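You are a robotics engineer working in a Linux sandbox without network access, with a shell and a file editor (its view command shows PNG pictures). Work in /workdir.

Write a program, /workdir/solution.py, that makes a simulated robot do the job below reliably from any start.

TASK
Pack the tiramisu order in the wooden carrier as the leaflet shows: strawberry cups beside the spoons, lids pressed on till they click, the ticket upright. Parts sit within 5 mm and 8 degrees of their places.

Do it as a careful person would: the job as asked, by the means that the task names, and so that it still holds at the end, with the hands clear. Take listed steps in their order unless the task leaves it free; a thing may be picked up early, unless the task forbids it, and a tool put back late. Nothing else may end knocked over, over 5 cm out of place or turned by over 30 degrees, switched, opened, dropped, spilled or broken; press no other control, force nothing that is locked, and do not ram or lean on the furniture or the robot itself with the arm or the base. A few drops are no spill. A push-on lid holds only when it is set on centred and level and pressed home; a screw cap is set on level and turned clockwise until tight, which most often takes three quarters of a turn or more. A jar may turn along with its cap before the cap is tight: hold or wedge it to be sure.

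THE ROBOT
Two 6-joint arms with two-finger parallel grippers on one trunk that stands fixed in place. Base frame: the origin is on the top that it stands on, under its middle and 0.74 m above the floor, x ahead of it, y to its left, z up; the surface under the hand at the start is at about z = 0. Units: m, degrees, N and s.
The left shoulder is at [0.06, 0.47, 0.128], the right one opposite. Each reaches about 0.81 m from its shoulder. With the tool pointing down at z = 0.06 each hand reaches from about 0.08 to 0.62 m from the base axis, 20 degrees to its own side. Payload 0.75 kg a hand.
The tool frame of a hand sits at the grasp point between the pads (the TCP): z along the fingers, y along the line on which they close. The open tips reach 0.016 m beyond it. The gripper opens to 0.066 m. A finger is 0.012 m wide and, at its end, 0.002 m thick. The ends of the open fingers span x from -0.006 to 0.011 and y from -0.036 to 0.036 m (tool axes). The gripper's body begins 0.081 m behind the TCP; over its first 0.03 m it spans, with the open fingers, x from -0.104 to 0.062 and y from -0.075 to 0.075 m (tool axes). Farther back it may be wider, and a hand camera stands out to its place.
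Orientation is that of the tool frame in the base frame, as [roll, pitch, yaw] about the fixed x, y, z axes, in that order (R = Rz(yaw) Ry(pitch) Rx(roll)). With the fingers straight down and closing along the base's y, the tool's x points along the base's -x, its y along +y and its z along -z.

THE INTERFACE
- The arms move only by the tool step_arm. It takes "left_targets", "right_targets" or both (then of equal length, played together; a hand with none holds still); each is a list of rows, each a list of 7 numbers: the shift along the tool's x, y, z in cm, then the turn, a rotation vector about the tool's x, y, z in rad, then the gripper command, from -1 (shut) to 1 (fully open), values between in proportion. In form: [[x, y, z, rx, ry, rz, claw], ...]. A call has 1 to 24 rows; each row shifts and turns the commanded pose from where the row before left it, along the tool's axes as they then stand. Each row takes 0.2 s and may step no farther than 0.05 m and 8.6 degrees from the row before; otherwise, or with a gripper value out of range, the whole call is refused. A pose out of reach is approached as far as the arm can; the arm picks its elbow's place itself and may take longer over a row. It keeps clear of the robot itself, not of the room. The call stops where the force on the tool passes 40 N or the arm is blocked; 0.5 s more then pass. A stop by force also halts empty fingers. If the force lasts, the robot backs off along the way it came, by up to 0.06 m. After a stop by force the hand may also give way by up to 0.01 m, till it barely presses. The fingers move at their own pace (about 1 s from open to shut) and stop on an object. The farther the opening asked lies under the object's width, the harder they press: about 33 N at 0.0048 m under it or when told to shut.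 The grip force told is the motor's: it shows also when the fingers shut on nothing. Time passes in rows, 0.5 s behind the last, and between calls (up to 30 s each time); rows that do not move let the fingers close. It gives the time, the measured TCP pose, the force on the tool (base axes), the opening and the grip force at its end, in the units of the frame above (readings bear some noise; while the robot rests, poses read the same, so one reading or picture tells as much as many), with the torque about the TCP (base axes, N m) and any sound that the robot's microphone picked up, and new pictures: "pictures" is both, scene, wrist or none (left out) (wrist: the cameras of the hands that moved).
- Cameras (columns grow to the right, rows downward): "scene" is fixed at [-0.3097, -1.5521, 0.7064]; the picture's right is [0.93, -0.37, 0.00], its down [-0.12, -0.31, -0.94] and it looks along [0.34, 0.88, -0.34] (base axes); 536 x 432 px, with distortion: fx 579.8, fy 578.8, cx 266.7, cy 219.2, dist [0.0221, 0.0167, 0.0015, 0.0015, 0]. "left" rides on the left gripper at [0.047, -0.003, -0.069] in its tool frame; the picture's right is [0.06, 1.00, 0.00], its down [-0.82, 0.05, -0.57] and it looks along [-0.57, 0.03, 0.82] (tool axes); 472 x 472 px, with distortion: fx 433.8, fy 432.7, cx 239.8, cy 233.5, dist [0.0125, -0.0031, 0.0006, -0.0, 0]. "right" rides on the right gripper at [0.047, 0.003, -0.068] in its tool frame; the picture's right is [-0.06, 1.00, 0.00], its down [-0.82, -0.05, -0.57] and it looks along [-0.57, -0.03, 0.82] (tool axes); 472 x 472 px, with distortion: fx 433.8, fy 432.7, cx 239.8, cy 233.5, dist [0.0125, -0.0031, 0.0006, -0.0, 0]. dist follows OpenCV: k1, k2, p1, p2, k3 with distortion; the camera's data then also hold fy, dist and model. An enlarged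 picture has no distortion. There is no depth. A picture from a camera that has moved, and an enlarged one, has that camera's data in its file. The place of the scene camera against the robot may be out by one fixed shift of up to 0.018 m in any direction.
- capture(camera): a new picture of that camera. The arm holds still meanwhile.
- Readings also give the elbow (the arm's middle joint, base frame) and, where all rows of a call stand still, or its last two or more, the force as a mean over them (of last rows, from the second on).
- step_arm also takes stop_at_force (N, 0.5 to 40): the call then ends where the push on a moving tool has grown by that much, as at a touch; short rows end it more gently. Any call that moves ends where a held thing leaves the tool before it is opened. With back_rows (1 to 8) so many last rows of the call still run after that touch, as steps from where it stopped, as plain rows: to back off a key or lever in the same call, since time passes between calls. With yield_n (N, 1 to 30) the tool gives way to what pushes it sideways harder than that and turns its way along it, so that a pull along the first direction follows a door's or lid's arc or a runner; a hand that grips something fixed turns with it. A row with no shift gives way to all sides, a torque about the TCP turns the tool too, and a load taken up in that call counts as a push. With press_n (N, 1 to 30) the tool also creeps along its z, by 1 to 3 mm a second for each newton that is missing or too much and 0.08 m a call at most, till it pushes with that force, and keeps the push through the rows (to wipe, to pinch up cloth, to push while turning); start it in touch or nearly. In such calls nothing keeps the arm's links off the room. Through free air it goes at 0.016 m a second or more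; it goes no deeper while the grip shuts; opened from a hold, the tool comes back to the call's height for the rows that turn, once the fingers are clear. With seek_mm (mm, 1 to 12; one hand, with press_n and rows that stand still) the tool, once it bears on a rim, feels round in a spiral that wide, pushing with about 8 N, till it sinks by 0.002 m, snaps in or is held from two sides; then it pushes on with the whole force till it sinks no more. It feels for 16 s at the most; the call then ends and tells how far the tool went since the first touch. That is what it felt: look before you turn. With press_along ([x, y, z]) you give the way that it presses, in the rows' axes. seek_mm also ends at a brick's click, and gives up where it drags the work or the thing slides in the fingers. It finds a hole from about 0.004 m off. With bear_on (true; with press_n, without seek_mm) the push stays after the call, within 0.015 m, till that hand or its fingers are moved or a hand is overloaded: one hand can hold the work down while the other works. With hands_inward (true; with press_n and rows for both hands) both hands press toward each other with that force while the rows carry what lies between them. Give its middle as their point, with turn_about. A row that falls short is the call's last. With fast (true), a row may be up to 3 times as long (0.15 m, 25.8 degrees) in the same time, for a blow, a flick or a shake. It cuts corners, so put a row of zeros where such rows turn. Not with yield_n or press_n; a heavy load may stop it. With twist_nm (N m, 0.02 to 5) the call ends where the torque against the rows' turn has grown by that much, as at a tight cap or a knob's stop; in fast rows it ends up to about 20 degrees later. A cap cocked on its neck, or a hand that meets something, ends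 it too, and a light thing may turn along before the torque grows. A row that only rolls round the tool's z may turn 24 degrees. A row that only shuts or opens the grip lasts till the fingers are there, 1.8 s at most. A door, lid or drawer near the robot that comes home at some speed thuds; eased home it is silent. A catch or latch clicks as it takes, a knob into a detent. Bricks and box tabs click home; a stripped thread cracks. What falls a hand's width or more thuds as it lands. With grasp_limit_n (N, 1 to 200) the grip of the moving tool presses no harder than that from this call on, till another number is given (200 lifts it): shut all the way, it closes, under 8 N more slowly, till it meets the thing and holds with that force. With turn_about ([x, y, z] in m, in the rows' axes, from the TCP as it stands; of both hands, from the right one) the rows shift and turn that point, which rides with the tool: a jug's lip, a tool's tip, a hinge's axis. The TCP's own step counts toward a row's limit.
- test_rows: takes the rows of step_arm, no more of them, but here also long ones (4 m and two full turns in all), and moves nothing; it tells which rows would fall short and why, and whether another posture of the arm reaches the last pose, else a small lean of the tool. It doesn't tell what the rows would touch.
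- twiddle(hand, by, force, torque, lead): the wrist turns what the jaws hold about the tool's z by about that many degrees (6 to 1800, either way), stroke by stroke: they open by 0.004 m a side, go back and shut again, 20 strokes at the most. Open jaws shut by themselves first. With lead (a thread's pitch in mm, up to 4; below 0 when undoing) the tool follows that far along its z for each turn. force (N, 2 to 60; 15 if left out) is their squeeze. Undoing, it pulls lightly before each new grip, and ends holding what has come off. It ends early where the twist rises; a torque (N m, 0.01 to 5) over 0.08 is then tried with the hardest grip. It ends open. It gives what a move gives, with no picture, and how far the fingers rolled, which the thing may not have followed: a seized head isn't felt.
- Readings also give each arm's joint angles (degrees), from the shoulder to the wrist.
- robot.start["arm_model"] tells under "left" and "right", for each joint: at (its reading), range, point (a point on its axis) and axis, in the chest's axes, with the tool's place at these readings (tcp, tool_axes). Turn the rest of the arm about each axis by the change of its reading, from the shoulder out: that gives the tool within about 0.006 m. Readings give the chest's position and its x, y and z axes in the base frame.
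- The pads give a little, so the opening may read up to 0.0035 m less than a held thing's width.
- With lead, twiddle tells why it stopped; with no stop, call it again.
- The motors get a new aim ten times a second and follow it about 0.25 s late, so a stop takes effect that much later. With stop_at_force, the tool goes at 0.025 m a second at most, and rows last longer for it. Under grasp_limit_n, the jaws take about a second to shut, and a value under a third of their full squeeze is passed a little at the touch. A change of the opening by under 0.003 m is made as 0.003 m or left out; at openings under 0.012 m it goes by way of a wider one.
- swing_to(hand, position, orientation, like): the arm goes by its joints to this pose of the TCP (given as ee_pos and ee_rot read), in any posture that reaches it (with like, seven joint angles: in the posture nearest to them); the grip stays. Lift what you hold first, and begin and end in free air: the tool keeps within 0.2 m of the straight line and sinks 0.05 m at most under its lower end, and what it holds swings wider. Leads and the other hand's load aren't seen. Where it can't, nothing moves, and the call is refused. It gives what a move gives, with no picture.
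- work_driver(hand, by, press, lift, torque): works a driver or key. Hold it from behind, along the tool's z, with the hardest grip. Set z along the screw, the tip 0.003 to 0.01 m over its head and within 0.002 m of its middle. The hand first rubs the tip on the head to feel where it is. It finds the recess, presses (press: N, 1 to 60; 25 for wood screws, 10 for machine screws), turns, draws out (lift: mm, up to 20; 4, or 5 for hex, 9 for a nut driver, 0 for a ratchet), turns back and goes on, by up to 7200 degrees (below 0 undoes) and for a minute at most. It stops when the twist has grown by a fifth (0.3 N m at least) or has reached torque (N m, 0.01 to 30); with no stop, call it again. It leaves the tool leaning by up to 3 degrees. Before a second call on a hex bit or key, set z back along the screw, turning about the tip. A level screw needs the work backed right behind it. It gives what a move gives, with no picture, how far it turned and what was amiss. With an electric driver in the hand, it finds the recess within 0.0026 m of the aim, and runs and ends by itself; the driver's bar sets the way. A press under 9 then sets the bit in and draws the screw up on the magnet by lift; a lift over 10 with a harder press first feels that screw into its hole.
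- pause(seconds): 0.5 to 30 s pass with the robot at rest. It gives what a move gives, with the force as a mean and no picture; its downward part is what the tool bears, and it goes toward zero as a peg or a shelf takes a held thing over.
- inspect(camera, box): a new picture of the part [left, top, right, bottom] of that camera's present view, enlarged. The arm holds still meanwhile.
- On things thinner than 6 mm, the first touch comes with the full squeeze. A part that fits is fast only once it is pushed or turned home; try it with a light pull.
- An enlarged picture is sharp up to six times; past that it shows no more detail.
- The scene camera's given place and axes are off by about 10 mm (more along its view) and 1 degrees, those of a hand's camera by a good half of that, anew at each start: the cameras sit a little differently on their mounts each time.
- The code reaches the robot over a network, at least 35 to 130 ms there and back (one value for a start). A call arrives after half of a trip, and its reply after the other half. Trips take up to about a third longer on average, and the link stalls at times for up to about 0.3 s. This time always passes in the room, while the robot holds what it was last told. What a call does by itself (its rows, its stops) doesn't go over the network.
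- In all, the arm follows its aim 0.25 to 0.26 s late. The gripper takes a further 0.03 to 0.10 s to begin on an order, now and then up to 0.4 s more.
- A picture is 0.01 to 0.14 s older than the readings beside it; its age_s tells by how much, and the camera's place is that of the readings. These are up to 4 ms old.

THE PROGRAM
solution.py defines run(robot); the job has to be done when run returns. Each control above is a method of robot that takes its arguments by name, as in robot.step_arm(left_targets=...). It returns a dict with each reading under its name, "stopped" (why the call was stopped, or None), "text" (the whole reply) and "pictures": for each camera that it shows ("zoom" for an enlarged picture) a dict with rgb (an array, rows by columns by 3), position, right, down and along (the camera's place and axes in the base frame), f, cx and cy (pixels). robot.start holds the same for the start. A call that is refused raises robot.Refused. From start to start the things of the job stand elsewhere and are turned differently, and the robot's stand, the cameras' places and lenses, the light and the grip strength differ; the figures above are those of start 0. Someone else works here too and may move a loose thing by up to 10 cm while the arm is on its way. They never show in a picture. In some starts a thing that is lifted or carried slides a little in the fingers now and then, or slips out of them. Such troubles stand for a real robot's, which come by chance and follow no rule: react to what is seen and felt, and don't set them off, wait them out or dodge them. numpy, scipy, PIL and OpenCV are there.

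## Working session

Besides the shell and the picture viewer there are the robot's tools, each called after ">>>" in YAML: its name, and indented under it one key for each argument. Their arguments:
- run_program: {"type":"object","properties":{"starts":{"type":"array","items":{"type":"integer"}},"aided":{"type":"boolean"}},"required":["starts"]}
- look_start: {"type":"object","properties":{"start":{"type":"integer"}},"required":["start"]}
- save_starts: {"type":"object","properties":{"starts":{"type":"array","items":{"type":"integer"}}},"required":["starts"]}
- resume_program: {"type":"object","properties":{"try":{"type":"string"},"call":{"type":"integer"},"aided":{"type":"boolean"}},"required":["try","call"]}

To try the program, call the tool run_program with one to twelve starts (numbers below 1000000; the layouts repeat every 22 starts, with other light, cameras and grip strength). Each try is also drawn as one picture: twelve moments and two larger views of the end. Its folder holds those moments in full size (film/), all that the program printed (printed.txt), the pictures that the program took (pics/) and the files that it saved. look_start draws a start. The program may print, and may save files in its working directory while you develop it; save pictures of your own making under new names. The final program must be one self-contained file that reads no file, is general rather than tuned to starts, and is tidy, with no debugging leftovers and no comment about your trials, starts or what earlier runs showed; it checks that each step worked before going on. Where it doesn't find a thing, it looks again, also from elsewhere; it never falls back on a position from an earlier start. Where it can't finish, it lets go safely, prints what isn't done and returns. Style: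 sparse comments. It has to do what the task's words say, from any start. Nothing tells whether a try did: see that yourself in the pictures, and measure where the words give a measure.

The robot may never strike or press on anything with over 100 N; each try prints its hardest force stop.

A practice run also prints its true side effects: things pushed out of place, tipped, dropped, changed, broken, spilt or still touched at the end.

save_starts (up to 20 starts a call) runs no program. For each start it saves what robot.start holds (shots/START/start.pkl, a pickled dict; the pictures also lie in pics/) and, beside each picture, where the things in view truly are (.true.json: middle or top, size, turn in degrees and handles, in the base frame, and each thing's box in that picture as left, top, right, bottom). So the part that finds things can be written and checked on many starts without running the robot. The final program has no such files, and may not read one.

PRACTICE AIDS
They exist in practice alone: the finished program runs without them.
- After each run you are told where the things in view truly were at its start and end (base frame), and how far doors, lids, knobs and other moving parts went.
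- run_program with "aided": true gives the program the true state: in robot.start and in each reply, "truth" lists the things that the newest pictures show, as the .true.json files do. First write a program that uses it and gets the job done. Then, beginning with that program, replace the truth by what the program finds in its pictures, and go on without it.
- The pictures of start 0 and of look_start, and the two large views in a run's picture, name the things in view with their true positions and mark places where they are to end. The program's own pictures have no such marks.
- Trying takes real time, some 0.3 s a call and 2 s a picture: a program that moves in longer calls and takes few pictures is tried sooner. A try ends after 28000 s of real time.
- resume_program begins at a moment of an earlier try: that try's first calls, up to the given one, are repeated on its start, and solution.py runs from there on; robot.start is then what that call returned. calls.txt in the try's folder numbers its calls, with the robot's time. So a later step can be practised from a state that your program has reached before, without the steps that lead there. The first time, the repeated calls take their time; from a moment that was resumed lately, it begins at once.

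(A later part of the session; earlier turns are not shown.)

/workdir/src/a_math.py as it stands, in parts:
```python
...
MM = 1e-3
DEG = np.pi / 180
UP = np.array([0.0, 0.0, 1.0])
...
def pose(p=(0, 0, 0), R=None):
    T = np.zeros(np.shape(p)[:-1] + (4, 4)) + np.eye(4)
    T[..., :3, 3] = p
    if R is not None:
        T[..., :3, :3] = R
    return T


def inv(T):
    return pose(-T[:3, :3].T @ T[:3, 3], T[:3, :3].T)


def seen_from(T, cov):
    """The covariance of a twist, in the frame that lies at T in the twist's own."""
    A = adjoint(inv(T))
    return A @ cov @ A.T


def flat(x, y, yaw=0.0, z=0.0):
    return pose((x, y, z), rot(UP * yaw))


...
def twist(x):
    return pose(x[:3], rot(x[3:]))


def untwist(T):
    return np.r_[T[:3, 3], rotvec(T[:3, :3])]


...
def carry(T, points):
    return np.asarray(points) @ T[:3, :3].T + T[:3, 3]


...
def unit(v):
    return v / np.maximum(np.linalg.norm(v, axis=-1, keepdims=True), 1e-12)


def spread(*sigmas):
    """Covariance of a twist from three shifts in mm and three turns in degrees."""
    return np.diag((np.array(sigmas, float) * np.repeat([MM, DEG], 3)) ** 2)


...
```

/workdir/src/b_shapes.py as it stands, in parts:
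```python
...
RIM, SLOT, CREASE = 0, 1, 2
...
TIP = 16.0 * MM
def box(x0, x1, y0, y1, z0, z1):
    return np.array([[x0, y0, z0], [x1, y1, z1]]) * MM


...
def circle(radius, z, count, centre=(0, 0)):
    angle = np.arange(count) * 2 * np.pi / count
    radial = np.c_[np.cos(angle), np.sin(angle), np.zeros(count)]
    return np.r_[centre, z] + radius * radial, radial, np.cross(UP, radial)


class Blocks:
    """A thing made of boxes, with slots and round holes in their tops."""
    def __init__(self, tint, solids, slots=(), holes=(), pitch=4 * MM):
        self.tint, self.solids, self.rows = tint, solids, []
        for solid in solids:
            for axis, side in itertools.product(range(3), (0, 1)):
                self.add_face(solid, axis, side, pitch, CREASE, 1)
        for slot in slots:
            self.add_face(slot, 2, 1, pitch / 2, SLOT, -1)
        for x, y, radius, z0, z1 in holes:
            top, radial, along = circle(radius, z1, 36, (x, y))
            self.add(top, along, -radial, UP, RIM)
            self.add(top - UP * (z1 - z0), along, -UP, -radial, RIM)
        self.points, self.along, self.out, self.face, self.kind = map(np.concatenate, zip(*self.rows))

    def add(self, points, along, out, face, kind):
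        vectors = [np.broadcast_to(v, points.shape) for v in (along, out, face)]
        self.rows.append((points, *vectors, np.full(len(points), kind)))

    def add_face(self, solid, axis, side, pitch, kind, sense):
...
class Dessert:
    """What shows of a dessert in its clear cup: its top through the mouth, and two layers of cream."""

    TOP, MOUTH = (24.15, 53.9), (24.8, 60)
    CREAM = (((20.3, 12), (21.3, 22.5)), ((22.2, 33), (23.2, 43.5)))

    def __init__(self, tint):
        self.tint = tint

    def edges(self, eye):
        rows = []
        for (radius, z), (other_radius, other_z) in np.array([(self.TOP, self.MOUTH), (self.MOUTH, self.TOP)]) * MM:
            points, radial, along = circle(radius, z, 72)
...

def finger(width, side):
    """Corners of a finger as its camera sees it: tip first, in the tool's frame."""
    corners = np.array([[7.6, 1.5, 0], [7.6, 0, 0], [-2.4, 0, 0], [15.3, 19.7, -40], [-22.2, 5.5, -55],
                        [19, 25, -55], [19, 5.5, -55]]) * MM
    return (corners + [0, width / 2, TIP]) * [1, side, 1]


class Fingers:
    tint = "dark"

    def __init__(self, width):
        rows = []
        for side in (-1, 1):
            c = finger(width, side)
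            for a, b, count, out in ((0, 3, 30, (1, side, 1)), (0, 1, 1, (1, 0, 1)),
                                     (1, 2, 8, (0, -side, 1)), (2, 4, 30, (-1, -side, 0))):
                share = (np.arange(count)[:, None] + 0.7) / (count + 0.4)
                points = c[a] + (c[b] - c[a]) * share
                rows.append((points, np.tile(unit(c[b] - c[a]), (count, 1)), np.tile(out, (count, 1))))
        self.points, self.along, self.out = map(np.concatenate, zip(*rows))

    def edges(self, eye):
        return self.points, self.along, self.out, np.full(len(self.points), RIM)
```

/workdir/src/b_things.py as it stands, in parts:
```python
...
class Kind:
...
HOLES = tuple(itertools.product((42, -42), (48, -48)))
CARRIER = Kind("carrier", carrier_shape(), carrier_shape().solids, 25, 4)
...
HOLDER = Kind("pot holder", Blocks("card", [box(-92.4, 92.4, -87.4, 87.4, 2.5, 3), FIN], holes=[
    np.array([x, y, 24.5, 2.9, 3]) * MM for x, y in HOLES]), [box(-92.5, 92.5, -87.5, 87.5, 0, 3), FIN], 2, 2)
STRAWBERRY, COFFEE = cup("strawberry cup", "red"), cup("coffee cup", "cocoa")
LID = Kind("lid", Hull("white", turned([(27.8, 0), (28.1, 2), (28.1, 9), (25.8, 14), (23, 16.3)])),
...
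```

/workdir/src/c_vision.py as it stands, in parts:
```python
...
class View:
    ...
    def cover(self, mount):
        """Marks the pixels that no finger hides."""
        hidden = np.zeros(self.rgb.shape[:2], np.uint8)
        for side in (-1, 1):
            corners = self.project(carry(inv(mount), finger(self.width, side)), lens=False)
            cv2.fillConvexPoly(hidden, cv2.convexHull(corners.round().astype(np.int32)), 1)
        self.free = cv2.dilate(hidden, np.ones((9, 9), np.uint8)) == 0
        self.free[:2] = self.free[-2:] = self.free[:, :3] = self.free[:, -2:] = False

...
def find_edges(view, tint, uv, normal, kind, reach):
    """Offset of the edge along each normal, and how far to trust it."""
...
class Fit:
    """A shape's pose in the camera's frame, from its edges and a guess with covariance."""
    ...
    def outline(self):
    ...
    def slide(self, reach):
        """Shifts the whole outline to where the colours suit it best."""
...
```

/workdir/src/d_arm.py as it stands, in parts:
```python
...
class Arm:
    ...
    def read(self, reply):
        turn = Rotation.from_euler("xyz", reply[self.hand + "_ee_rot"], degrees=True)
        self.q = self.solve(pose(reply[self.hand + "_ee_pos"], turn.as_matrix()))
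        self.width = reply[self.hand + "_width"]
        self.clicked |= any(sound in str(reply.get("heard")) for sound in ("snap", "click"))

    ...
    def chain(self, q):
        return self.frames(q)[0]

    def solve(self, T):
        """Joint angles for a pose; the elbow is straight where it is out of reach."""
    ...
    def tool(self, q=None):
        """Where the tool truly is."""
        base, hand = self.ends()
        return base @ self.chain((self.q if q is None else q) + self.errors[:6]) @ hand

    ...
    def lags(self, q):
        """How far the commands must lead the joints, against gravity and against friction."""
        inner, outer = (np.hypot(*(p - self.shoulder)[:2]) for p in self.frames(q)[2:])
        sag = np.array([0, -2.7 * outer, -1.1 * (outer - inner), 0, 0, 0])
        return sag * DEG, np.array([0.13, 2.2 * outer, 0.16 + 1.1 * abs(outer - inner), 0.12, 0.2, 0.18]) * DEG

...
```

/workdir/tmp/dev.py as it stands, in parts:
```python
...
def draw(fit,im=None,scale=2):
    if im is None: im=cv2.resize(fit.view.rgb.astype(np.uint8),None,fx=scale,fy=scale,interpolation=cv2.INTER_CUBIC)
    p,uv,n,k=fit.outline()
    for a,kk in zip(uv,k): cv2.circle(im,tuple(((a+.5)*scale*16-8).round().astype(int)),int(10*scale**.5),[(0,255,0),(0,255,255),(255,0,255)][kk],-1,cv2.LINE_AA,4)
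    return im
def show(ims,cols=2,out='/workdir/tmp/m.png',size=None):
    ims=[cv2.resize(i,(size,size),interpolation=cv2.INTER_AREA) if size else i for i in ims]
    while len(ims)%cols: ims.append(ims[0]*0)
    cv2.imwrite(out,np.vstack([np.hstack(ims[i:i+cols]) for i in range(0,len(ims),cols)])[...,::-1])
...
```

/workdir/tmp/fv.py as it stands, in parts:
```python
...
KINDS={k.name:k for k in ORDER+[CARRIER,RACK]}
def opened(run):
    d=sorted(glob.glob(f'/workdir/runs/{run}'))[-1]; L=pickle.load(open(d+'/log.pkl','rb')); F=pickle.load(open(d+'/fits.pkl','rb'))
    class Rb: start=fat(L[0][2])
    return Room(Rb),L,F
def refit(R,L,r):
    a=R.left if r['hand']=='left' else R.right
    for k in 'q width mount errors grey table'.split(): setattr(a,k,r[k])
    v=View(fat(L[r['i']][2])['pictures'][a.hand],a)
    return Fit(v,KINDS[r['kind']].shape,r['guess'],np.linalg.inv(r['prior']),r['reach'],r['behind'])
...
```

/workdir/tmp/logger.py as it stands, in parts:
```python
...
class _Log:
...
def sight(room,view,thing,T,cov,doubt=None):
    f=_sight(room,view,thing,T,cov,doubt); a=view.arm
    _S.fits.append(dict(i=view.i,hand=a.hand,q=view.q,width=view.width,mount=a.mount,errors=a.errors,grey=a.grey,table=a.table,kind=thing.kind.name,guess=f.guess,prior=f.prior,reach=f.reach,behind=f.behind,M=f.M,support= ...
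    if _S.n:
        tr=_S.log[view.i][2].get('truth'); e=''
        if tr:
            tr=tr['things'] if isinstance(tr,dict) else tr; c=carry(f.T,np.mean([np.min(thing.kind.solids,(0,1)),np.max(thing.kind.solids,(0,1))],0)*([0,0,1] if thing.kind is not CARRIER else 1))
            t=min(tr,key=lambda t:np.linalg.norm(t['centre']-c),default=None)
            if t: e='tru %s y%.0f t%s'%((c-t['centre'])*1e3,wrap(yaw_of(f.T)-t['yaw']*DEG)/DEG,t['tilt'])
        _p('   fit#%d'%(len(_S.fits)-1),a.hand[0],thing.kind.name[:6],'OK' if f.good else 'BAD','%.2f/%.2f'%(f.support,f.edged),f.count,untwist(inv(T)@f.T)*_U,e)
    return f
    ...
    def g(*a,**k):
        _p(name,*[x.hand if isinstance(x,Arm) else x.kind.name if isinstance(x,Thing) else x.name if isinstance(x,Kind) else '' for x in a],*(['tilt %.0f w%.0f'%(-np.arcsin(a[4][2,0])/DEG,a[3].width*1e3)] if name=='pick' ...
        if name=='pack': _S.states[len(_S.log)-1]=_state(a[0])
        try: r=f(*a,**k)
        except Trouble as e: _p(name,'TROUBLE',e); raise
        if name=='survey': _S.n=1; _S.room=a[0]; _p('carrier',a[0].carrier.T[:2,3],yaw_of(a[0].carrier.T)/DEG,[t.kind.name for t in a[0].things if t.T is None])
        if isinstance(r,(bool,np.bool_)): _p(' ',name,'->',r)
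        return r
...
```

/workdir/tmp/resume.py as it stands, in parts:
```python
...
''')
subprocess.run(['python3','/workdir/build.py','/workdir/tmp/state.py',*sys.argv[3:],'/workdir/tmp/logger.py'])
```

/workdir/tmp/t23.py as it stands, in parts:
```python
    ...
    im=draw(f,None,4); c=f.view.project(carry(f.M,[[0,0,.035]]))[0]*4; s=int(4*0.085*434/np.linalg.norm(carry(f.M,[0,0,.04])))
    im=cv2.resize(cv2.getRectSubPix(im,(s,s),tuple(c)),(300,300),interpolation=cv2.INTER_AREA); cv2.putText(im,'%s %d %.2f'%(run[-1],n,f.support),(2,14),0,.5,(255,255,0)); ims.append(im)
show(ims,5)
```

View /workdir/tmp/m.png

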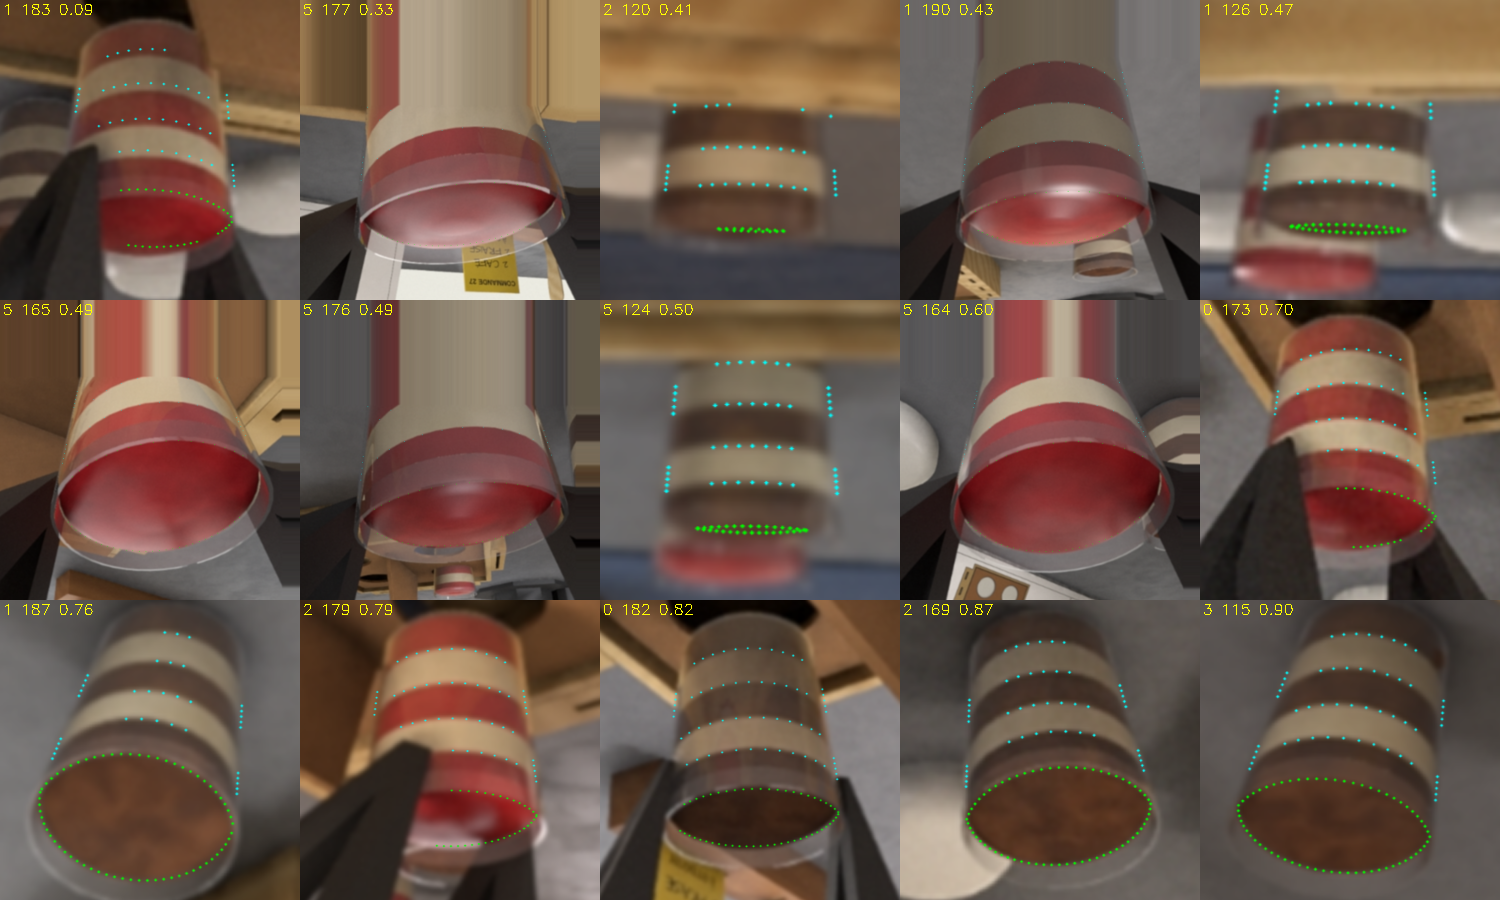

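```bash
cd /workdir; python3 - <<'E'
import sys; sys.path.insert(0,'tmp'); from ed import *
sub('src/b_shapes.py','(24.15, 53.9), (24.8, 60)','(24.15, 53.9), (24.6, 60.4)')
sub('src/b_shapes.py','(((20.3, 12), (21.3, 22.5)), ((22.2, 33), (23.2, 43.5)))','(((21.4, 14.7), (22.2, 26.6)), ((23.1, 38.5), (23.8, 48.6)))')
E
cat > tmp/t24.py <<'E'
# t24.py WORD runs... : errors of logged fits (old) and refits (new) against the truth, less the carrier's offset
exec(open('/workdir/tmp/fv.py').read().split("if __name__")[0])
def err(kind,T,tr):
    c=carry(T,np.mean([np.min(kind.solids,(0,1)),np.max(kind.solids,(0,1))],0)*([0,0,1] if kind is not CARRIER else 1))
    t=min(tr,key=lambda t:np.linalg.norm(t['centre']-c)); return np.r_[(c-t['centre'])*1e3,np.arccos(T[2,2])/DEG-t['tilt']]
def table(word,runs,verbose=True):
  rows=[]
  for run in runs:
    R,L,F=opened(run); first=min(n for n,r in enumerate(F) if r['kind']=='ice pack' and r['i']>45); off=[]
    def truth(r):
        tr=L[r['i']][2].get('truth'); return tr['things'] if isinstance(tr,dict) else tr
    def cam(r):
        a=R.left if r['hand']=='left' else R.right; a.errors=r['errors']; return a.tool(r['q'])@r['mount']
    off=[(r['i'],err(CARRIER,cam(r)@r['M'],truth(r))) for r in F[first:] if r['kind']=='carrier' and r['support']>.75 and r['count']>100]
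    for n,r in enumerate(F):
        if n>=first and word in r['kind'] and r['count']>=3 and truth(r):
            o=min(off,key=lambda x:abs(x[0]-r['i']))[1]*[1,1,0,0]; k=KINDS[r['kind']]; f=refit(R,L,r); e0=err(k,cam(r)@r['M'],truth(r))-o; e1=err(k,cam(r)@f.M,truth(r))-o
            if abs(e0).max()>15: continue
            d=np.linalg.norm(carry(f.M,[0,0,.05])); rows.append((d,r['support'],f.support,*e0,*e1))
            if verbose: print(run[-1],n,r['hand'][0],r['kind'][:3],'d%.2f'%d,'%.2f %d'%(r['support'],r['count']),e0.round(1),'| %.2f/%.2f %d'%(f.support,f.edged,f.count),e1.round(1))
  A=np.array(rows)
  for nm,m in (('near',A[:,0]<.135),('far',A[:,0]>=.135)):
    for lab,s,e in (('old',1,3),('new',2,7)): g=m&(A[:,s]>.5); print(nm,lab,m.sum(),g.sum(),'rms',np.sqrt((A[g,e:e+4]**2).mean(0)),'max',abs(A[g,e:e+4]).max(0))
if __name__=='__main__': table(sys.argv[1],sys.argv[3:],sys.argv[2]=='v')
E
python3 tmp/t24.py cup v 020_start1 020_start5 | awk '{d=substr($5,2)+0; if (NF<12 || d<0.135 || $6<0.7 || $1=="near" || $1=="far") print}' | sed 's/  */ /g; s/\[ /[/g' | head -70
```

```text
1 170 r str d0.22 0.63 12 [0.7 -0.7 -0.1 0.1] | 0.62/0.62 10 [0.5 -0.6 -0.1 0. ]
1 178 r str d0.13 0.93 81 [0.3 -0.1 0.5 0. ] | 0.93/0.93 64 [0.1 -0.4 0.9 0.2]
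1 179 r str d0.10 0.95 59 [1.3 1.5 -0.5 0.7] | 0.94/1.00 48 [1.2 1.3 -0.3 1.1]
1 180 r str d0.10 0.84 53 [1. 2.6 -1.4 -0.3] | 0.84/1.00 43 [0.9 2.4 -1.2 -0. ]
1 183 l str d0.31 0.17 7 [1.2 2.7 -0.9 -0.4] | 0.89/0.89 75 [0.8 1.6 1. 0.1]
1 189 r str d0.12 0.87 54 [0.1 -0.5 0.8 0.1] | 0.88/0.96 43 [0.1 -1.1 1.1 0.1]
1 190 r str d0.10 0.47 27 [0.1 2.4 1.1 0.5] | 0.42/0.48 41 [-0. -0.2 1.3 -0. ]
1 191 r str d0.10 0.56 32 [-1.4 1.5 -0.5 -0.4] | 0.66/0.66 65 [-0.6 -0.2 0.1 -0.5]
1 192 r str d0.10 0.54 31 [-1.5 1.6 -0.6 -0.3] | 0.67/0.67 66 [-0.6 -0.3 0.3 -0.7]
1 200 l cof d0.12 1.00 87 [-0.3 -0.1 1.7 0.1] | 1.00/1.00 70 [-0.2 0.2 2. 0.3]
1 201 l cof d0.10 1.00 64 [-0.2 -2.2 0.5 1.2] | 0.98/0.98 50 [-0.1 -2. 0.7 1.5]
1 202 l cof d0.10 1.00 64 [2.1 -1.2 -0.7 -0.7] | 1.00/1.00 51 [2. -1. -0.6 -0.4]
1 213 l cof d0.11 0.98 64 [-0.5 0.1 1. 0.1] | 0.96/0.96 53 [-0.7 0.5 1.3 0.2]
1 214 l cof d0.09 0.72 42 [1.8 -1.4 -0. 0.5] | 0.72/0.72 64 [1. 0.5 1. 0.4]
1 215 l cof d0.09 0.98 59 [0.2 -2.8 -1.2 1. ] | 0.73/0.73 65 [-0.2 0.4 -0.1 0.1]
5 163 r str d0.11 0.96 53 [-1.5 -1.8 -0.5 0. ] | 0.98/0.98 42 [-1.5 -1.9 -0.4 0. ]
5 164 r str d0.08 0.76 45 [-0.7 -0.5 -2.2 0.6] | 0.59/0.60 46 [-1.5 -1.7 -2. 0.2]
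5 165 r str d0.08 0.44 27 [2.3 1.6 -0.5 -0.5] | 0.49/0.69 38 [1. 0.2 0.5 -0.4]
5 168 l str d0.26 0.58 18 [3.1 0.8 1.1 -0.5] | 0.88/0.88 68 [1.2 0.3 0.6 -0.6]
5 175 r str d0.10 0.97 39 [7.4 -8.4 0.4 0. ] | 0.94/0.94 31 [7.4 -8.4 0.4 0. ]
5 176 r str d0.08 0.60 33 [-2. -0.1 0.6 1. ] | 0.46/0.49 30 [-2.1 -1.7 0.7 0.8]
5 177 r str d0.08 0.22 12 [2.4 -1. 1.5 -0.5] | 0.31/0.57 20 [0.6 -1.6 1.6 -0.5]
5 178 r str d0.08 0.22 12 [2.5 -1. 1.5 -0.5] | 0.31/0.58 20 [0.6 -1.6 1.6 -0.5]
5 183 r str d0.24 0.38 23 [11.3 -7.3 0.4 0.2] | 0.41/0.80 22 [11.3 -7.8 0.4 0.2]
5 191 r cof d0.12 0.90 74 [7.6 -8.5 -0.8 0. ] | 0.89/0.89 59 [7.6 -8.6 -0.7 0. ]
5 192 r cof d0.08 0.94 64 [-0.7 -1.1 -2. 0.9] | 0.98/0.98 52 [-0.5 -1. -2.2 1.7]
5 193 r cof d0.08 0.91 61 [0.9 -0.2 -1.7 -0.6] | 0.96/0.96 51 [0.9 -0.2 -1.6 -0.1]
5 196 l cof d0.30 0.11 5 [2. 1. -0.9 -0.6] | 0.74/0.74 70 [0.8 1.1 0.8 -0.7]
5 203 r cof d0.11 1.00 63 [7.5 -5.7 0.5 0. ] | 1.00/1.00 50 [7.5 -5.7 0.5 0. ]
5 204 r cof d0.08 1.00 62 [7.3 -3.3 -0.5 -0.3] | 0.83/0.83 53 [7.2 -3.9 -0.1 -0.3]
5 205 r cof d0.08 1.00 62 [11.5 -6.6 -1.2 -0.8] | 0.78/0.78 52 [9.9 -7.3 0.1 -0.4]
5 208 l cof d0.23 0.15 3 [11. -6.9 -0.3 -0.9] | 0.68/0.74 53 [9.7 -6.9 0.4 -0.9]
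near old 26 22 rms [4.16 3.47 1.07 0.58] max [11.54 8.54 2.25 1.17]
near new 26 21 rms [3.99 3.56 1.07 0.61] max [9.92 8.56 2.16 1.66]
far old 52 48 rms [4.52 3.59 0.68 0.24] max [10.78 9.14 1.77 0.75]
far new 52 51 rms [4.42 3.73 0.45 0.25] max [10.42 9.27 1.62 0.88]
```

```bash
cd /workdir; python3 - <<'E'
import sys; sys.path.insert(0,'tmp'); from ed import *
sub('tmp/t24.py',"t=min(tr,key=lambda t:np.linalg.norm(t['centre']-c));","t=min([t for t in tr if NAMES[kind.name] in t['name']] or tr,key=lambda t:np.linalg.norm(t['centre']-c));")
sub('tmp/logger.py',"t=min(tr,key=lambda t:np.linalg.norm(t['centre']-c),default=None)","t=min([t for t in tr if thing.kind.name.split()[-1 if thing.kind.name[0]=='p' else 0] in t['name']],key=lambda t:np.linalg.norm(t['centre']-c),default=None)")
E
cat > tmp/t25.py <<'E'
exec(open('/workdir/tmp/t24.py').read().split("if __name__=='__main__': table")[0])
data=[]
for run in ('020_start1','020_start5','020_start2','017_start0','018_start3','016_start*'):
    R,L,F=opened(run); first=min(n for n,r in enumerate(F) if r['kind']=='ice pack' and r['i']>45)
    def truth(r):
        tr=L[r['i']][2].get('truth'); return tr['things'] if isinstance(tr,dict) else tr
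    def cam(r):
        a=R.left if r['hand']=='left' else R.right; a.errors=r['errors']; return a.tool(r['q'])@r['mount']
    off=np.array([err(CARRIER,cam(r)@r['M'],truth(r)) for r in F[first:] if r['kind']=='carrier' and r['support']>.75 and r['count']>100 and r['i']<400]); o=np.median(off,0)*[1,1,0,0]; print(run,o,off.std(0))
    seen=set()
    for n,r in enumerate(F):
        if n>=first and 'cup' in r['kind'] and r['count']>=3 and (run!='020_start2' or r['i']<180) and r['i']<400:
            k=KINDS[r['kind']]; T=cam(r)@r['M']; e=err(k,T,truth(r))-o
            if abs(e).max()>6: continue
            c=carry(T,[0,0,.03])-e[:3]*MM; T=flat(*c[:2],0,c[2]-.03)
            if (r['i'],*c.round(2)) in seen: continue
            seen.add((r['i'],*c.round(2)))
            if carry(T,[0,0,0])[2]>0.012 or np.linalg.norm(r['M'][:3,3])<.2 or n%3==0: data.append((run,n,refit(R,L,r),inv(cam(r))@T))
print(len(data))
def setp(p): Dessert.CREAM=(((p[4]+p[5]*(p[0]-28),p[0]),(p[4]+p[5]*(p[1]-28),p[1])),((p[4]+p[5]*(p[2]-28),p[2]),(p[4]+p[5]*(p[3]-28),p[3]))); Dessert.TOP=(p[8],p[9]); Dessert.MOUTH=(p[6],p[7])
p=np.array([14.7,26.6,38.5,48.6,22.4,.07,24.6,60.4,24.15,53.9]); sg=np.array([3,3,3,3,1,.03,1,1,1,1])
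cov=seen_from(pose(-UP*.03),spread(.8,.8,.6,.7,.7,1))
for it in range(6):
    H=np.diag(1/sg**2); g=np.zeros(10); sup=[]; E=[]
    for run,n,f0,M in data:
        setp(p); f=Fit(f0.view,f0.shape,M,cov,12,f0.behind); sup.append(f.edged); E.append(np.r_[np.linalg.norm(M[:3,3]),(carry(f.M,UP*.03)-carry(M,UP*.03))*1e3])
        pts,uv,nm,k=f.outline()
        if len(pts)<8: continue
        off,w=find_edges(f.view,f.shape.tint,uv,nm,k,3); w=w/(1+(off/1.5)**2)**2
        here=carry(f.M,pts); sl=nm*f.view.f/here[:,2:]; sl=np.c_[sl,-(sl*here[:,:2]).sum(1)/here[:,2]]@f.M[:3,:3]
        J=np.c_[sl,np.cross(pts,sl)]; rad=(sl*unit(pts*[1,1,0])).sum(1)*MM; dz=sl[:,2]*MM; z=pts[:,2]/MM
        K=np.zeros((len(z),10))
        for j in range(4): K[:,j]=(abs(z-p[j])<.01)*(dz+p[5]*rad)
        K[:,4]=(k==SLOT)*rad; K[:,5]=(k==SLOT)*rad*(z-28); K[:,6]=(z>58)*rad; K[:,7]=(z>58)*dz; top=(k==RIM)&(z<58); K[:,8]=top*rad; K[:,9]=top*dz
        w=w/4; A=J.T@(J*w[:,None])+f.prior; B=J.T@(K*w[:,None]); b=J.T@(w*off)-f.prior@untwist(inv(f.guess)@f.M)
        H+=K.T@(K*w[:,None])-B.T@np.linalg.solve(A,B); g+=K.T@(w*off)-B.T@np.linalg.solve(A,b)
    E=np.array(E); m=E[:,0]<.16
    p=p+1.5*np.linalg.solve(H,g); print(p.round(3),'%.2f %.2f'%(np.mean(sup),np.percentile(sup,10)),E[m,1:].mean(0),E[m,1:].std(0),E[~m,1:].mean(0))
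print(np.sqrt(np.diag(np.linalg.inv(H))))
E
time python3 tmp/t25.py
```

```text
020_start1 [2.8  0.92 0.   0.  ] [0.28 0.29 0.27 0.06]
020_start5 [ 4.44 -4.55  0.    0.  ] [0.28 0.46 0.26 0.05]
020_start2 [ 0.3   0.53 -0.    0.  ] [0.21 0.25 0.33 0.04]
017_start0 [-0.98  2.05  0.    0.  ] [0.32 0.35 0.33 0.05]
018_start3 [ 1.44 -0.62  0.    0.  ] [0.41 0.36 0.36 0.03]
016_start* [-1.68  1.37  0.    0.  ] [0.14 0.59 0.22 0.05]
101
[15.31 27.21 39.05 49.08 22.32  0.07 24.59 61.01 23.99 54.63] 0.79 0.51 [0.21 0.46 0.09] [0.76 0.58 0.4 ] [0.04 0.14 0.06]
[15.18 27.07 38.92 48.97 22.35  0.07 24.66 60.93 24.   54.61] 0.80 0.54 [0.18 0.17 0.02] [0.73 0.53 0.42] [ 0.06 -0.1  -0.04]
[15.2  27.1  38.96 49.   22.34  0.07 24.66 60.97 23.97 54.67] 0.80 0.57 [0.19 0.21 0.08] [0.73 0.52 0.44] [ 0.05 -0.08 -0.01]
[15.19 27.09 38.95 48.99 22.34  0.07 24.66 60.97 23.97 54.67] 0.80 0.56 [0.19 0.19 0.06] [0.73 0.52 0.42] [ 0.05 -0.09 -0.03]
[15.19 27.09 38.95 48.99 22.34  0.07 24.66 60.97 23.97 54.68] 0.80 0.56 [0.19 0.19 0.06] [0.73 0.52 0.42] [ 0.05 -0.09 -0.02]
[15.19 27.09 38.95 48.99 22.34  0.07 24.66 60.97 23.97 54.68] 0.80 0.56 [0.2  0.19 0.07] [0.73 0.52 0.42] [ 0.05 -0.09 -0.02]
[0.18 0.15 0.14 0.14 0.06 0.   0.06 0.14 0.04 0.11]
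real	0m31.823s
user	0m30.691s
sys	0m0.831s
```

```bash
cd /workdir; python3 - <<'E'
import sys; sys.path.insert(0,'tmp'); from ed import *
sub('src/b_shapes.py','(24.15, 53.9), (24.6, 60.4)','(24, 54.7), (24.65, 61)')
sub('src/b_shapes.py','(((21.4, 14.7), (22.2, 26.6)), ((23.1, 38.5), (23.8, 48.6)))','(((21.45, 15.2), (22.3, 27.1)), ((23.1, 39), (23.8, 49)))')
E
cat > tmp/t26.py <<'E'
exec(open('/workdir/tmp/t24.py').read().split("if __name__=='__main__': table")[0])
data=[]
for run in ('020_start1','020_start5','020_start2','020_start7','017_start0','018_start3','016_start*'):
    R,L,F=opened(run); first=min(n for n,r in enumerate(F) if r['kind']=='ice pack' and r['i']>45)
    def truth(r):
        tr=L[r['i']][2].get('truth'); return tr['things'] if isinstance(tr,dict) else tr
    def cam(r):
        a=R.left if r['hand']=='left' else R.right; a.errors=r['errors']; return a.tool(r['q'])@r['mount']
    off=np.array([err(CARRIER,cam(r)@r['M'],truth(r)) for r in F[first:] if r['kind']=='carrier' and r['support']>.75 and r['count']>100 and r['i']<400]); o=np.median(off,0)*[1,1,0,0]
    seen=set()
    for n,r in enumerate(F):
        if n>=first and 'holder' in r['kind'] and r['i'] not in seen and r['i']<300:
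            seen.add(r['i']); f=refit(R,L,r); e=err(HOLDER,cam(r)@r['M'],truth(r))-o
            if abs(e).max()<8: data.append((run,n,f,cam(r),truth(r),o,f.view.width<.01))
print(len(data))
def mk(z0,zh,fin=50,r=24.5,drop=False,a=92.4,b=87.4,top=58):
    s=Blocks("card", [box(-a, a, -b, b, z0, 3), box(-fin,fin,-2,2,3,top)], holes=[np.array([x, y, r, zh, 3]) * MM for x, y in HOLES])
    if drop:
        k=~(s.points[:,2]<2.9*MM)
        for nm in 'points along out face kind'.split(): setattr(s,nm,getattr(s,nm)[k])
    return s
def ev(lab,s,v=False):
    E=[]
    for run,n,f0,C,tr,o,own in data:
        f=Fit(f0.view,s,f0.guess,np.linalg.inv(f0.prior),f0.reach,f0.behind); e=err(HOLDER,C@f.M,tr)-o; E.append((own,f.support,f.edged,*e))
        if v: print(run[-1],n,own,'%.2f %.2f'%(f.support,f.edged),f.count,e)
    E=np.array(E); m=E[:,0]>0
    print(lab,*[(k.sum(),E[k,1].mean().round(2),E[k,2].min().round(2),np.sqrt((E[k,3:]**2).mean(0)),abs(E[k,3:]).max(0)) for k in (m,~m)],sep='\n   ')
if __name__=='__main__':
    ev('now',mk(2.5,2.9)); ev('solid',mk(0,0,45)); ev('single',mk(0,0,45,drop=True))
E
time python3 tmp/t26.py | sed 's/np\.[a-z0-9]*//g; s/array//g'
```

```text
64
now
   ((30), (0.64), (0.22), ([0.79, 0.8 , 0.9 , 0.59]), ([1.82, 2.01, 2.24, 1.4 ]))
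   ((34), (0.85), (0.49), ([1.36, 1.33, 1.24, 0.53]), ([2.97, 3.96, 4.22, 2.86]))
solid
   ((30), (0.65), (0.12), ([0.92, 0.83, 0.96, 0.48]), ([2.27, 2.02, 1.91, 0.98]))
   ((34), (0.9), (0.39), ([1.03, 1.03, 1.18, 0.56]), ([2.55, 3.64, 4.26, 2.88]))
single
   ((30), (0.65), (0.12), ([0.92, 0.83, 0.96, 0.48]), ([2.27, 2.02, 1.91, 0.98]))
   ((34), (0.94), (0.62), ([1.01, 0.88, 1.1 , 0.57]), ([2.55, 2.03, 4.26, 2.94]))
real	0m19.942s
user	0m19.425s
sys	0m0.660s
```

```bash
cd /workdir; cat > tmp/t27.py <<'E'
exec(open('/workdir/tmp/t26.py').read().split("if __name__=='__main__':\n")[0])
s=mk(0,0,45,drop=True); ev('single',s,True); ims=[]
for run,n,f0,C,tr,o,own in data:
    f=Fit(f0.view,s,f0.guess,np.linalg.inv(f0.prior),f0.reach,f0.behind); e=err(HOLDER,C@f.M,tr)-o
    if (not own and abs(e[:3]).max()>2) or f.edged<.3: im=draw(f,None,2); cv2.putText(im,'%s %d %.2f'%(run[-1],n,f.support),(2,30),0,1,(255,255,0),2); ims.append(im)
show(ims[:6],3,size=600)
E
python3 tmp/t27.py | sed 's/np\.[a-z0-9]*//g; s/array//g; s/  */ /g' | awk 'NR>1 && ($4<0.6 || /[- ][2-9]\./)'
```

```text
1 150 True 0.54 0.54 25 [-0.04 -0.08 0.2 0.13]
1 152 True 0.54 0.57 25 [0.39 1.11 0.63 0.12]
1 157 True 0.15 0.15 7 [ 0.12 -0.56 1.17 -0.83]
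1 162 True 0.21 0.21 10 [ 0.07 -0.53 1.91 0.67]
5 157 False 0.62 0.62 58 [ 1.7 -1.2 -4.26 -2.94]
2 155 True 0.12 0.12 6 [-1.91 -0.99 1.04 -0.2 ]
2 160 True 0.15 0.15 7 [-2.26 -0.72 0.51 -0.06]
7 150 True 0.43 0.43 18 [-0.93 0.39 1.89 -0.82]
7 169 True 0.81 0.81 30 [1.55 2.02 1.49 0.17]
7 173 True 0.43 0.43 21 [-0.93 0.6 1.41 -0.98]
3 142 False 1.00 1.00 162 [2.55 2.03 0.4 0.02]
single
 ((30), (0.65), (0.12), ([0.92, 0.83, 0.96, 0.48]), ([2.27, 2.02, 1.91, 0.98]))
 ((34), (0.94), (0.62), ([1.01, 0.88, 1.1 , 0.57]), ([2.55, 2.03, 4.26, 2.94]))
```

View /workdir/tmp/m.png

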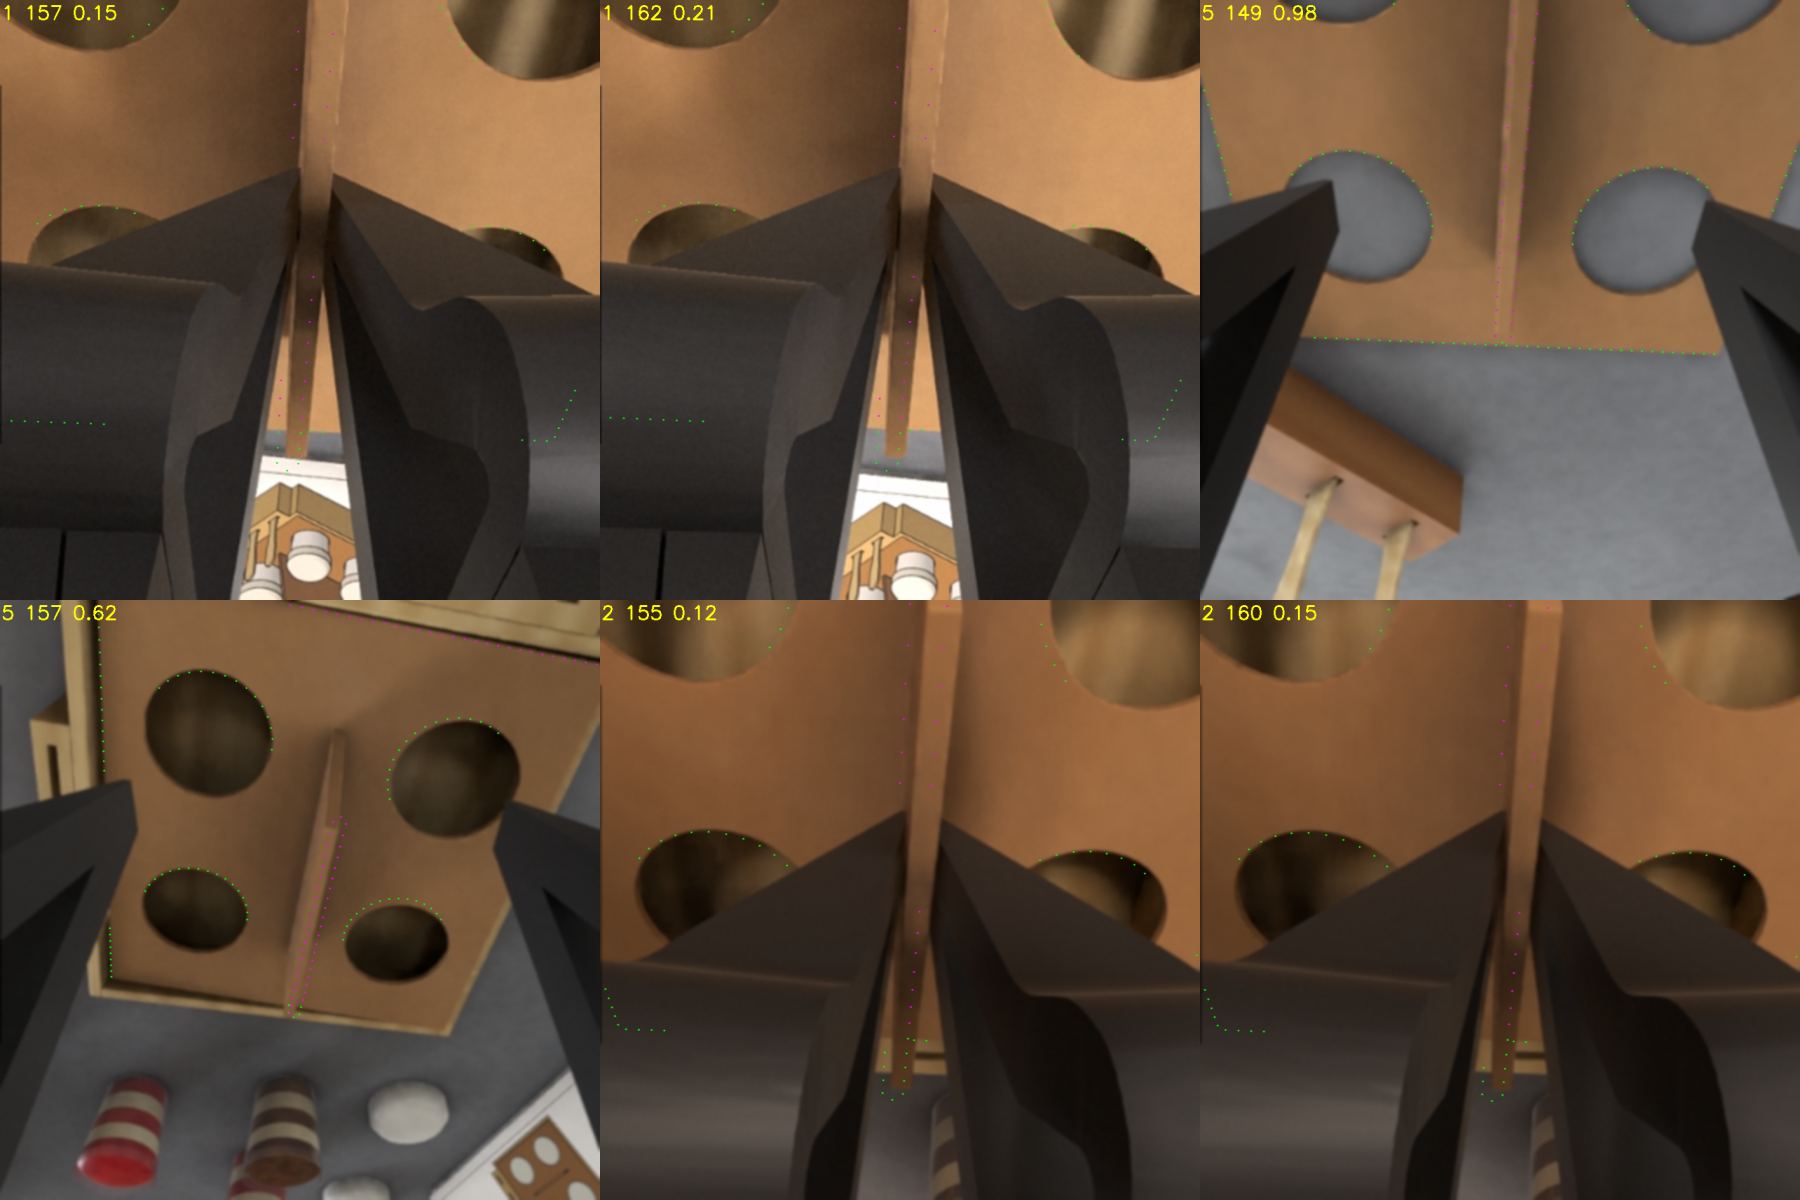

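```bash
cd /workdir; python3 - <<'E'
import sys; sys.path.insert(0,'tmp'); from ed import *
sub('src/b_shapes.py','''        for x, y, radius, z0, z1 in holes:
            top, radial, along = circle(radius, z1, 36, (x, y))
            self.add(top, along, -radial, UP, RIM)
            self.add(top - UP * (z1 - z0), along, -UP, -radial, RIM)
''','''        for x, y, radius, z in holes:
            points, radial, along = circle(radius, z, 56, (x, y))
            self.add(points, along, -radial, UP, RIM)
''')
sub('src/b_shapes.py','''                self.add_face(solid, axis, side, pitch, CREASE, 1)
''','''                if axis == 2 or solid[1, 2] - solid[0, 2] > 4 * MM:  # the walls of a sheet blur with its top
                    self.add_face(solid, axis, side, pitch, CREASE, 1)
''')
cut('src/b_things.py','FIN = ','STRAWBERRY, COFFEE','''CARD = [box(-92.4, 92.4, -87.4, 87.4, 0, 3), box(-45, 45, -2, 2, 3, 58)]
HOLDER = Kind("pot holder", Blocks("card", CARD, holes=[np.array([x, y, 24.5, 3]) * MM for x, y in HOLES]), CARD, 2, 2)
''')
cut('src/b_shapes.py','def finger(','class Fingers','''def finger(width, side):
    """Corners of a finger as its camera sees it, in the tool's frame: seven of its blade, four of its slide."""
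    corners = np.array([[7.6, 1.5, 0], [7.6, 0, 0], [-2.4, 0, 0], [15.3, 19.7, -40], [-22.2, 5.5, -55], [19, 25, -55],
                        [19, 5.5, -55], [32, 5, -61], [32, 40, -61], [-22, 5.5, -55], [-22, 40, -55]]) * MM
    return (corners + [0, width / 2, TIP]) * [1, side, 1]


''')
sub('src/c_vision.py','''            cv2.fillConvexPoly(hidden, cv2.convexHull(corners.round().astype(np.int32)), 1)
''','''            for part in np.split(corners.round().astype(np.int32), [7]):
                cv2.fillConvexPoly(hidden, cv2.convexHull(part), 1)
''')
E
cat > tmp/t28.py <<'E'
exec(open('/workdir/tmp/fv.py').read().split("if __name__")[0])
ims=[]
for run,ns in (('020_start2',[150,154]),('020_start1',[290,313]),('018_start3',[])):
    R,L,F=opened(run)
    if not ns: ns=[[n for n,r in enumerate(F) if r['kind']=='spoon' and .01<r['width']<.02][2],[n for n,r in enumerate(F) if r['kind']=='pot holder' and r['i']>45][-2]]
    for n in ns:
        f=refit(R,L,F[n]); print(n,f.support,f.count); f.view.rgb[~f.view.free]+=[0,0,60]; f.view.rgb=f.view.rgb.clip(0,255); ims.append(draw(f,None,2))
show(ims,3,size=520)
E
python3 tmp/t28.py
cat > tmp/j.py <<'E'
# j.py RUN from to hand : commanded and measured joint changes
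exec(open('/workdir/tmp/fv.py').read().split("if __name__")[0])
def moves(run,hand):
    R,L,F=opened(run); a=getattr(R,hand); C=a.chain(a.command); out=[]
    for i,(n,k,r) in enumerate(L):
        if n=='step_arm' and hand+'_targets' in k:
            for row in k[hand+'_targets']: C=C@twist(np.r_[np.array(row[:3])/100,row[3:6]])
            a.read(r)
            if r['stopped']: C=a.chain(a.q)
            out.append((i,a.solve(C),a.q.copy(),len(k[hand+'_targets']),np.array(r[hand+'_wrist_force']),a.chain(a.q)[:3,3],a.lags(a.q)))
    return out
if __name__=='__main__':
    M=moves(sys.argv[1],sys.argv[4])
    for p,m in zip(M,M[1:]):
        if int(sys.argv[2])<=m[0]<=int(sys.argv[3]): print(m[0],m[3],'dc',(m[1]-p[1])/DEG,'dq',(m[2]-p[2])/DEG,'lag',(m[1]-m[2])/DEG,((m[5]-p[5])*1e3).round(1),m[4].round())
    print([x/DEG for x in m[6]])
E
python3 tmp/j.py 020_start1 654 677 left | sed 's/  */ /g; s/\[ /[/g; s/-0\. /0 /g; s/ 0\. / 0 /g; s/0\././g'
```

```text
150 0.9056603773584906 48
154 0.8828125 113
290 0.7894736842105263 60
313 0.8703703703703703 47
240 0.85 51
148 0.8547486033519553 153
655 3 dc [.37 .2 1.28 -.36 -1.67 -.08] dq [.05 .28 1.31 -.14 -1.64 -.12] lag [-.02 -.7 .38 .11 -.46 -.44] [-.4 .4 -8.6] [1. -3. 6.]
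656 2 dc [.08 -1.83 .36 -.03 -.53 .02] dq [.08 -.17 .43 -.05 -.57 -.3 ] lag [-.03 -2.37 .31 .13 -.42 -.12] [.3 .3 -1. ] [7. -14. 1.]
657 2 dc [.02 1.86 .33 .02 -.5 .22] dq [-.01 -.09 .64 -.05 -.86 .1 ] lag [. -.42 0 .2 -.06 -.01] [-.3 0 -2.6] [-4. 6. 2.]
658 2 dc [.03 .26 .14 .04 -.26 .16] dq [.01 .01 -.01 0 . -.09] lag [.02 -.17 .16 .24 -.32 .24] [.1 0 0 ] [-2. 2. 9.]
659 2 dc [.02 .25 .15 .05 -.26 .22] dq [.09 .05 -.03 .03 -.38 .58] lag [-.06 .03 .34 .26 -.2 -.13] [1.4 -.9 -.2] [1. -2. 15.]
660 2 dc [-.05 .04 -1.13 0 .99 -.56] dq [.02 .34 -.47 -.12 .76 -.25] lag [-.12 -.28 -.32 .38 .03 -.44] [-.4 .1 0 ] [-7. 1. .]
661 2 dc [-.17 -1.62 1.08 .09 .01 0 ] dq [-.09 -.17 .23 .19 .07 -.15] lag [-.2 -1.72 .53 .29 -.03 -.29] [-.7 1.2 0 ] [7. -12. 6.]
662 2 dc [.01 -.07 -.03 -.02 -.04 .3 ] dq [-.01 -.02 .03 0 -.01 -.01] lag [-.19 -1.77 .46 .26 -.06 .01] [-.1 .1 0 ] [6. -9. 4.]
663 2 dc [.01 -.06 -.94 -.02 -.04 .09] dq [-.01 -.03 .02 .09 -.04 .26] lag [-.17 -1.8 -.51 .15 -.06 -.16] [.2 .1 .1] [0 0 -3.]
664 2 dc [.02 -.04 -.07 -.19 -.01 -.44] dq [.01 0 -.39 -.14 .35 -.35] lag [-.15 -1.83 -.18 .09 -.43 -.25] [. -.8 2. ] [-3. 7. -6.]
665 2 dc [.01 1.83 1.32 .01 -.51 .51] dq [-.03 .12 .31 -.09 -.38 .2 ] lag [-.12 -.13 .83 .2 -.55 .06] [-.5 -.1 -2.4] [5. -5. 18.]
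666 2 dc [.03 -1.82 0 .16 0 .02] dq [-.08 -.39 .56 .18 -.48 -.03] lag [0 -1.55 .27 .17 -.07 .11] [-.5 1. -.1] [5. -11. 6.]
667 2 dc [.11 1.87 -.73 -.29 .28 .04] dq [.25 .14 -.15 -.28 .15 .23] lag [-.15 .18 -.31 .16 .06 -.08] [.8 .2 -.2] [-8. 1. 6.]
668 2 dc [-.34 .05 -.25 .36 .18 -.27] dq [-.23 .36 -.56 .38 .46 -.04] lag [-.25 -.14 0 .14 -.21 -.31] [.3 -1.2 .3] [-4. 1. 4.]
669 2 dc [.34 .03 1.4 -.37 -1. -.09] dq [.03 -.03 .42 -.34 -1.01 -.07] lag [.05 -.08 .97 .11 -.21 -.32] [-.1 -1.7 -1.9] [5. -1. 18.]
670 2 dc [.07 .35 .38 .37 -.12 -.03] dq [.1 .03 .22 .05 -.16 -.21] lag [.03 .25 1.14 .43 -.16 -.14] [.5 .9 -1.3] [. -4. 18.]
671 2 dc [-.01 .14 .3 .04 -.31 .25] dq [.04 .01 .15 .1 .02 .01] lag [-.02 .38 1.29 .37 -.49 .09] [.1 1. -.8] [1. -4. 2.]
672 2 dc [-.03 .16 .27 0 -.37 .06] dq [.02 -.01 .4 .05 -.3 .01] lag [-.07 .56 1.16 .33 -.56 .14] [-.2 1. -1.9] [3. -4. 21.]
673 2 dc [-.04 .21 .21 -.02 -.39 .06] dq [. .11 .34 .04 -.59 .49] lag [-.11 .65 1.03 .27 -.36 -.29] [.3 -.2 -2.5] [2. -4. 2.]
674 2 dc [-.03 .29 .3 -.04 -.5 -.48] dq [-.01 .28 .25 .1 -.36 -.44] lag [-.13 .65 1.08 .13 -.51 -.34] [.2 .2 -3.2] [2. -3. 22.]
675 2 dc [-.03 .37 .51 -.07 -.83 .04] dq [-.14 .72 .57 -.18 -.97 -.08] lag [-.03 .3 1.01 .24 -.36 -.22] [-1.2 -1. -7.8] [2. -5. 19.]
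676 3 dc [.02 .51 .89 0 -1.44 .32] dq [.07 .27 1.05 -.05 -1.4 -.01] lag [-.08 .55 .85 .29 -.4 .11] [-.1 .8 -7. ] [1. -5. 19.]
677 3 dc [-.01 .48 .6 .02 -1.12 .09] dq [-.02 .7 .38 .01 -.86 .38] lag [-.07 .33 1.07 .3 -.66 -.18] [.2 -.6 -6.7] [3. -6. 19.]
[array([. , -.59, -.15, 0 , 0 , 0 ]), array([.13, .48, .31, .12, .2 , .18])]
```

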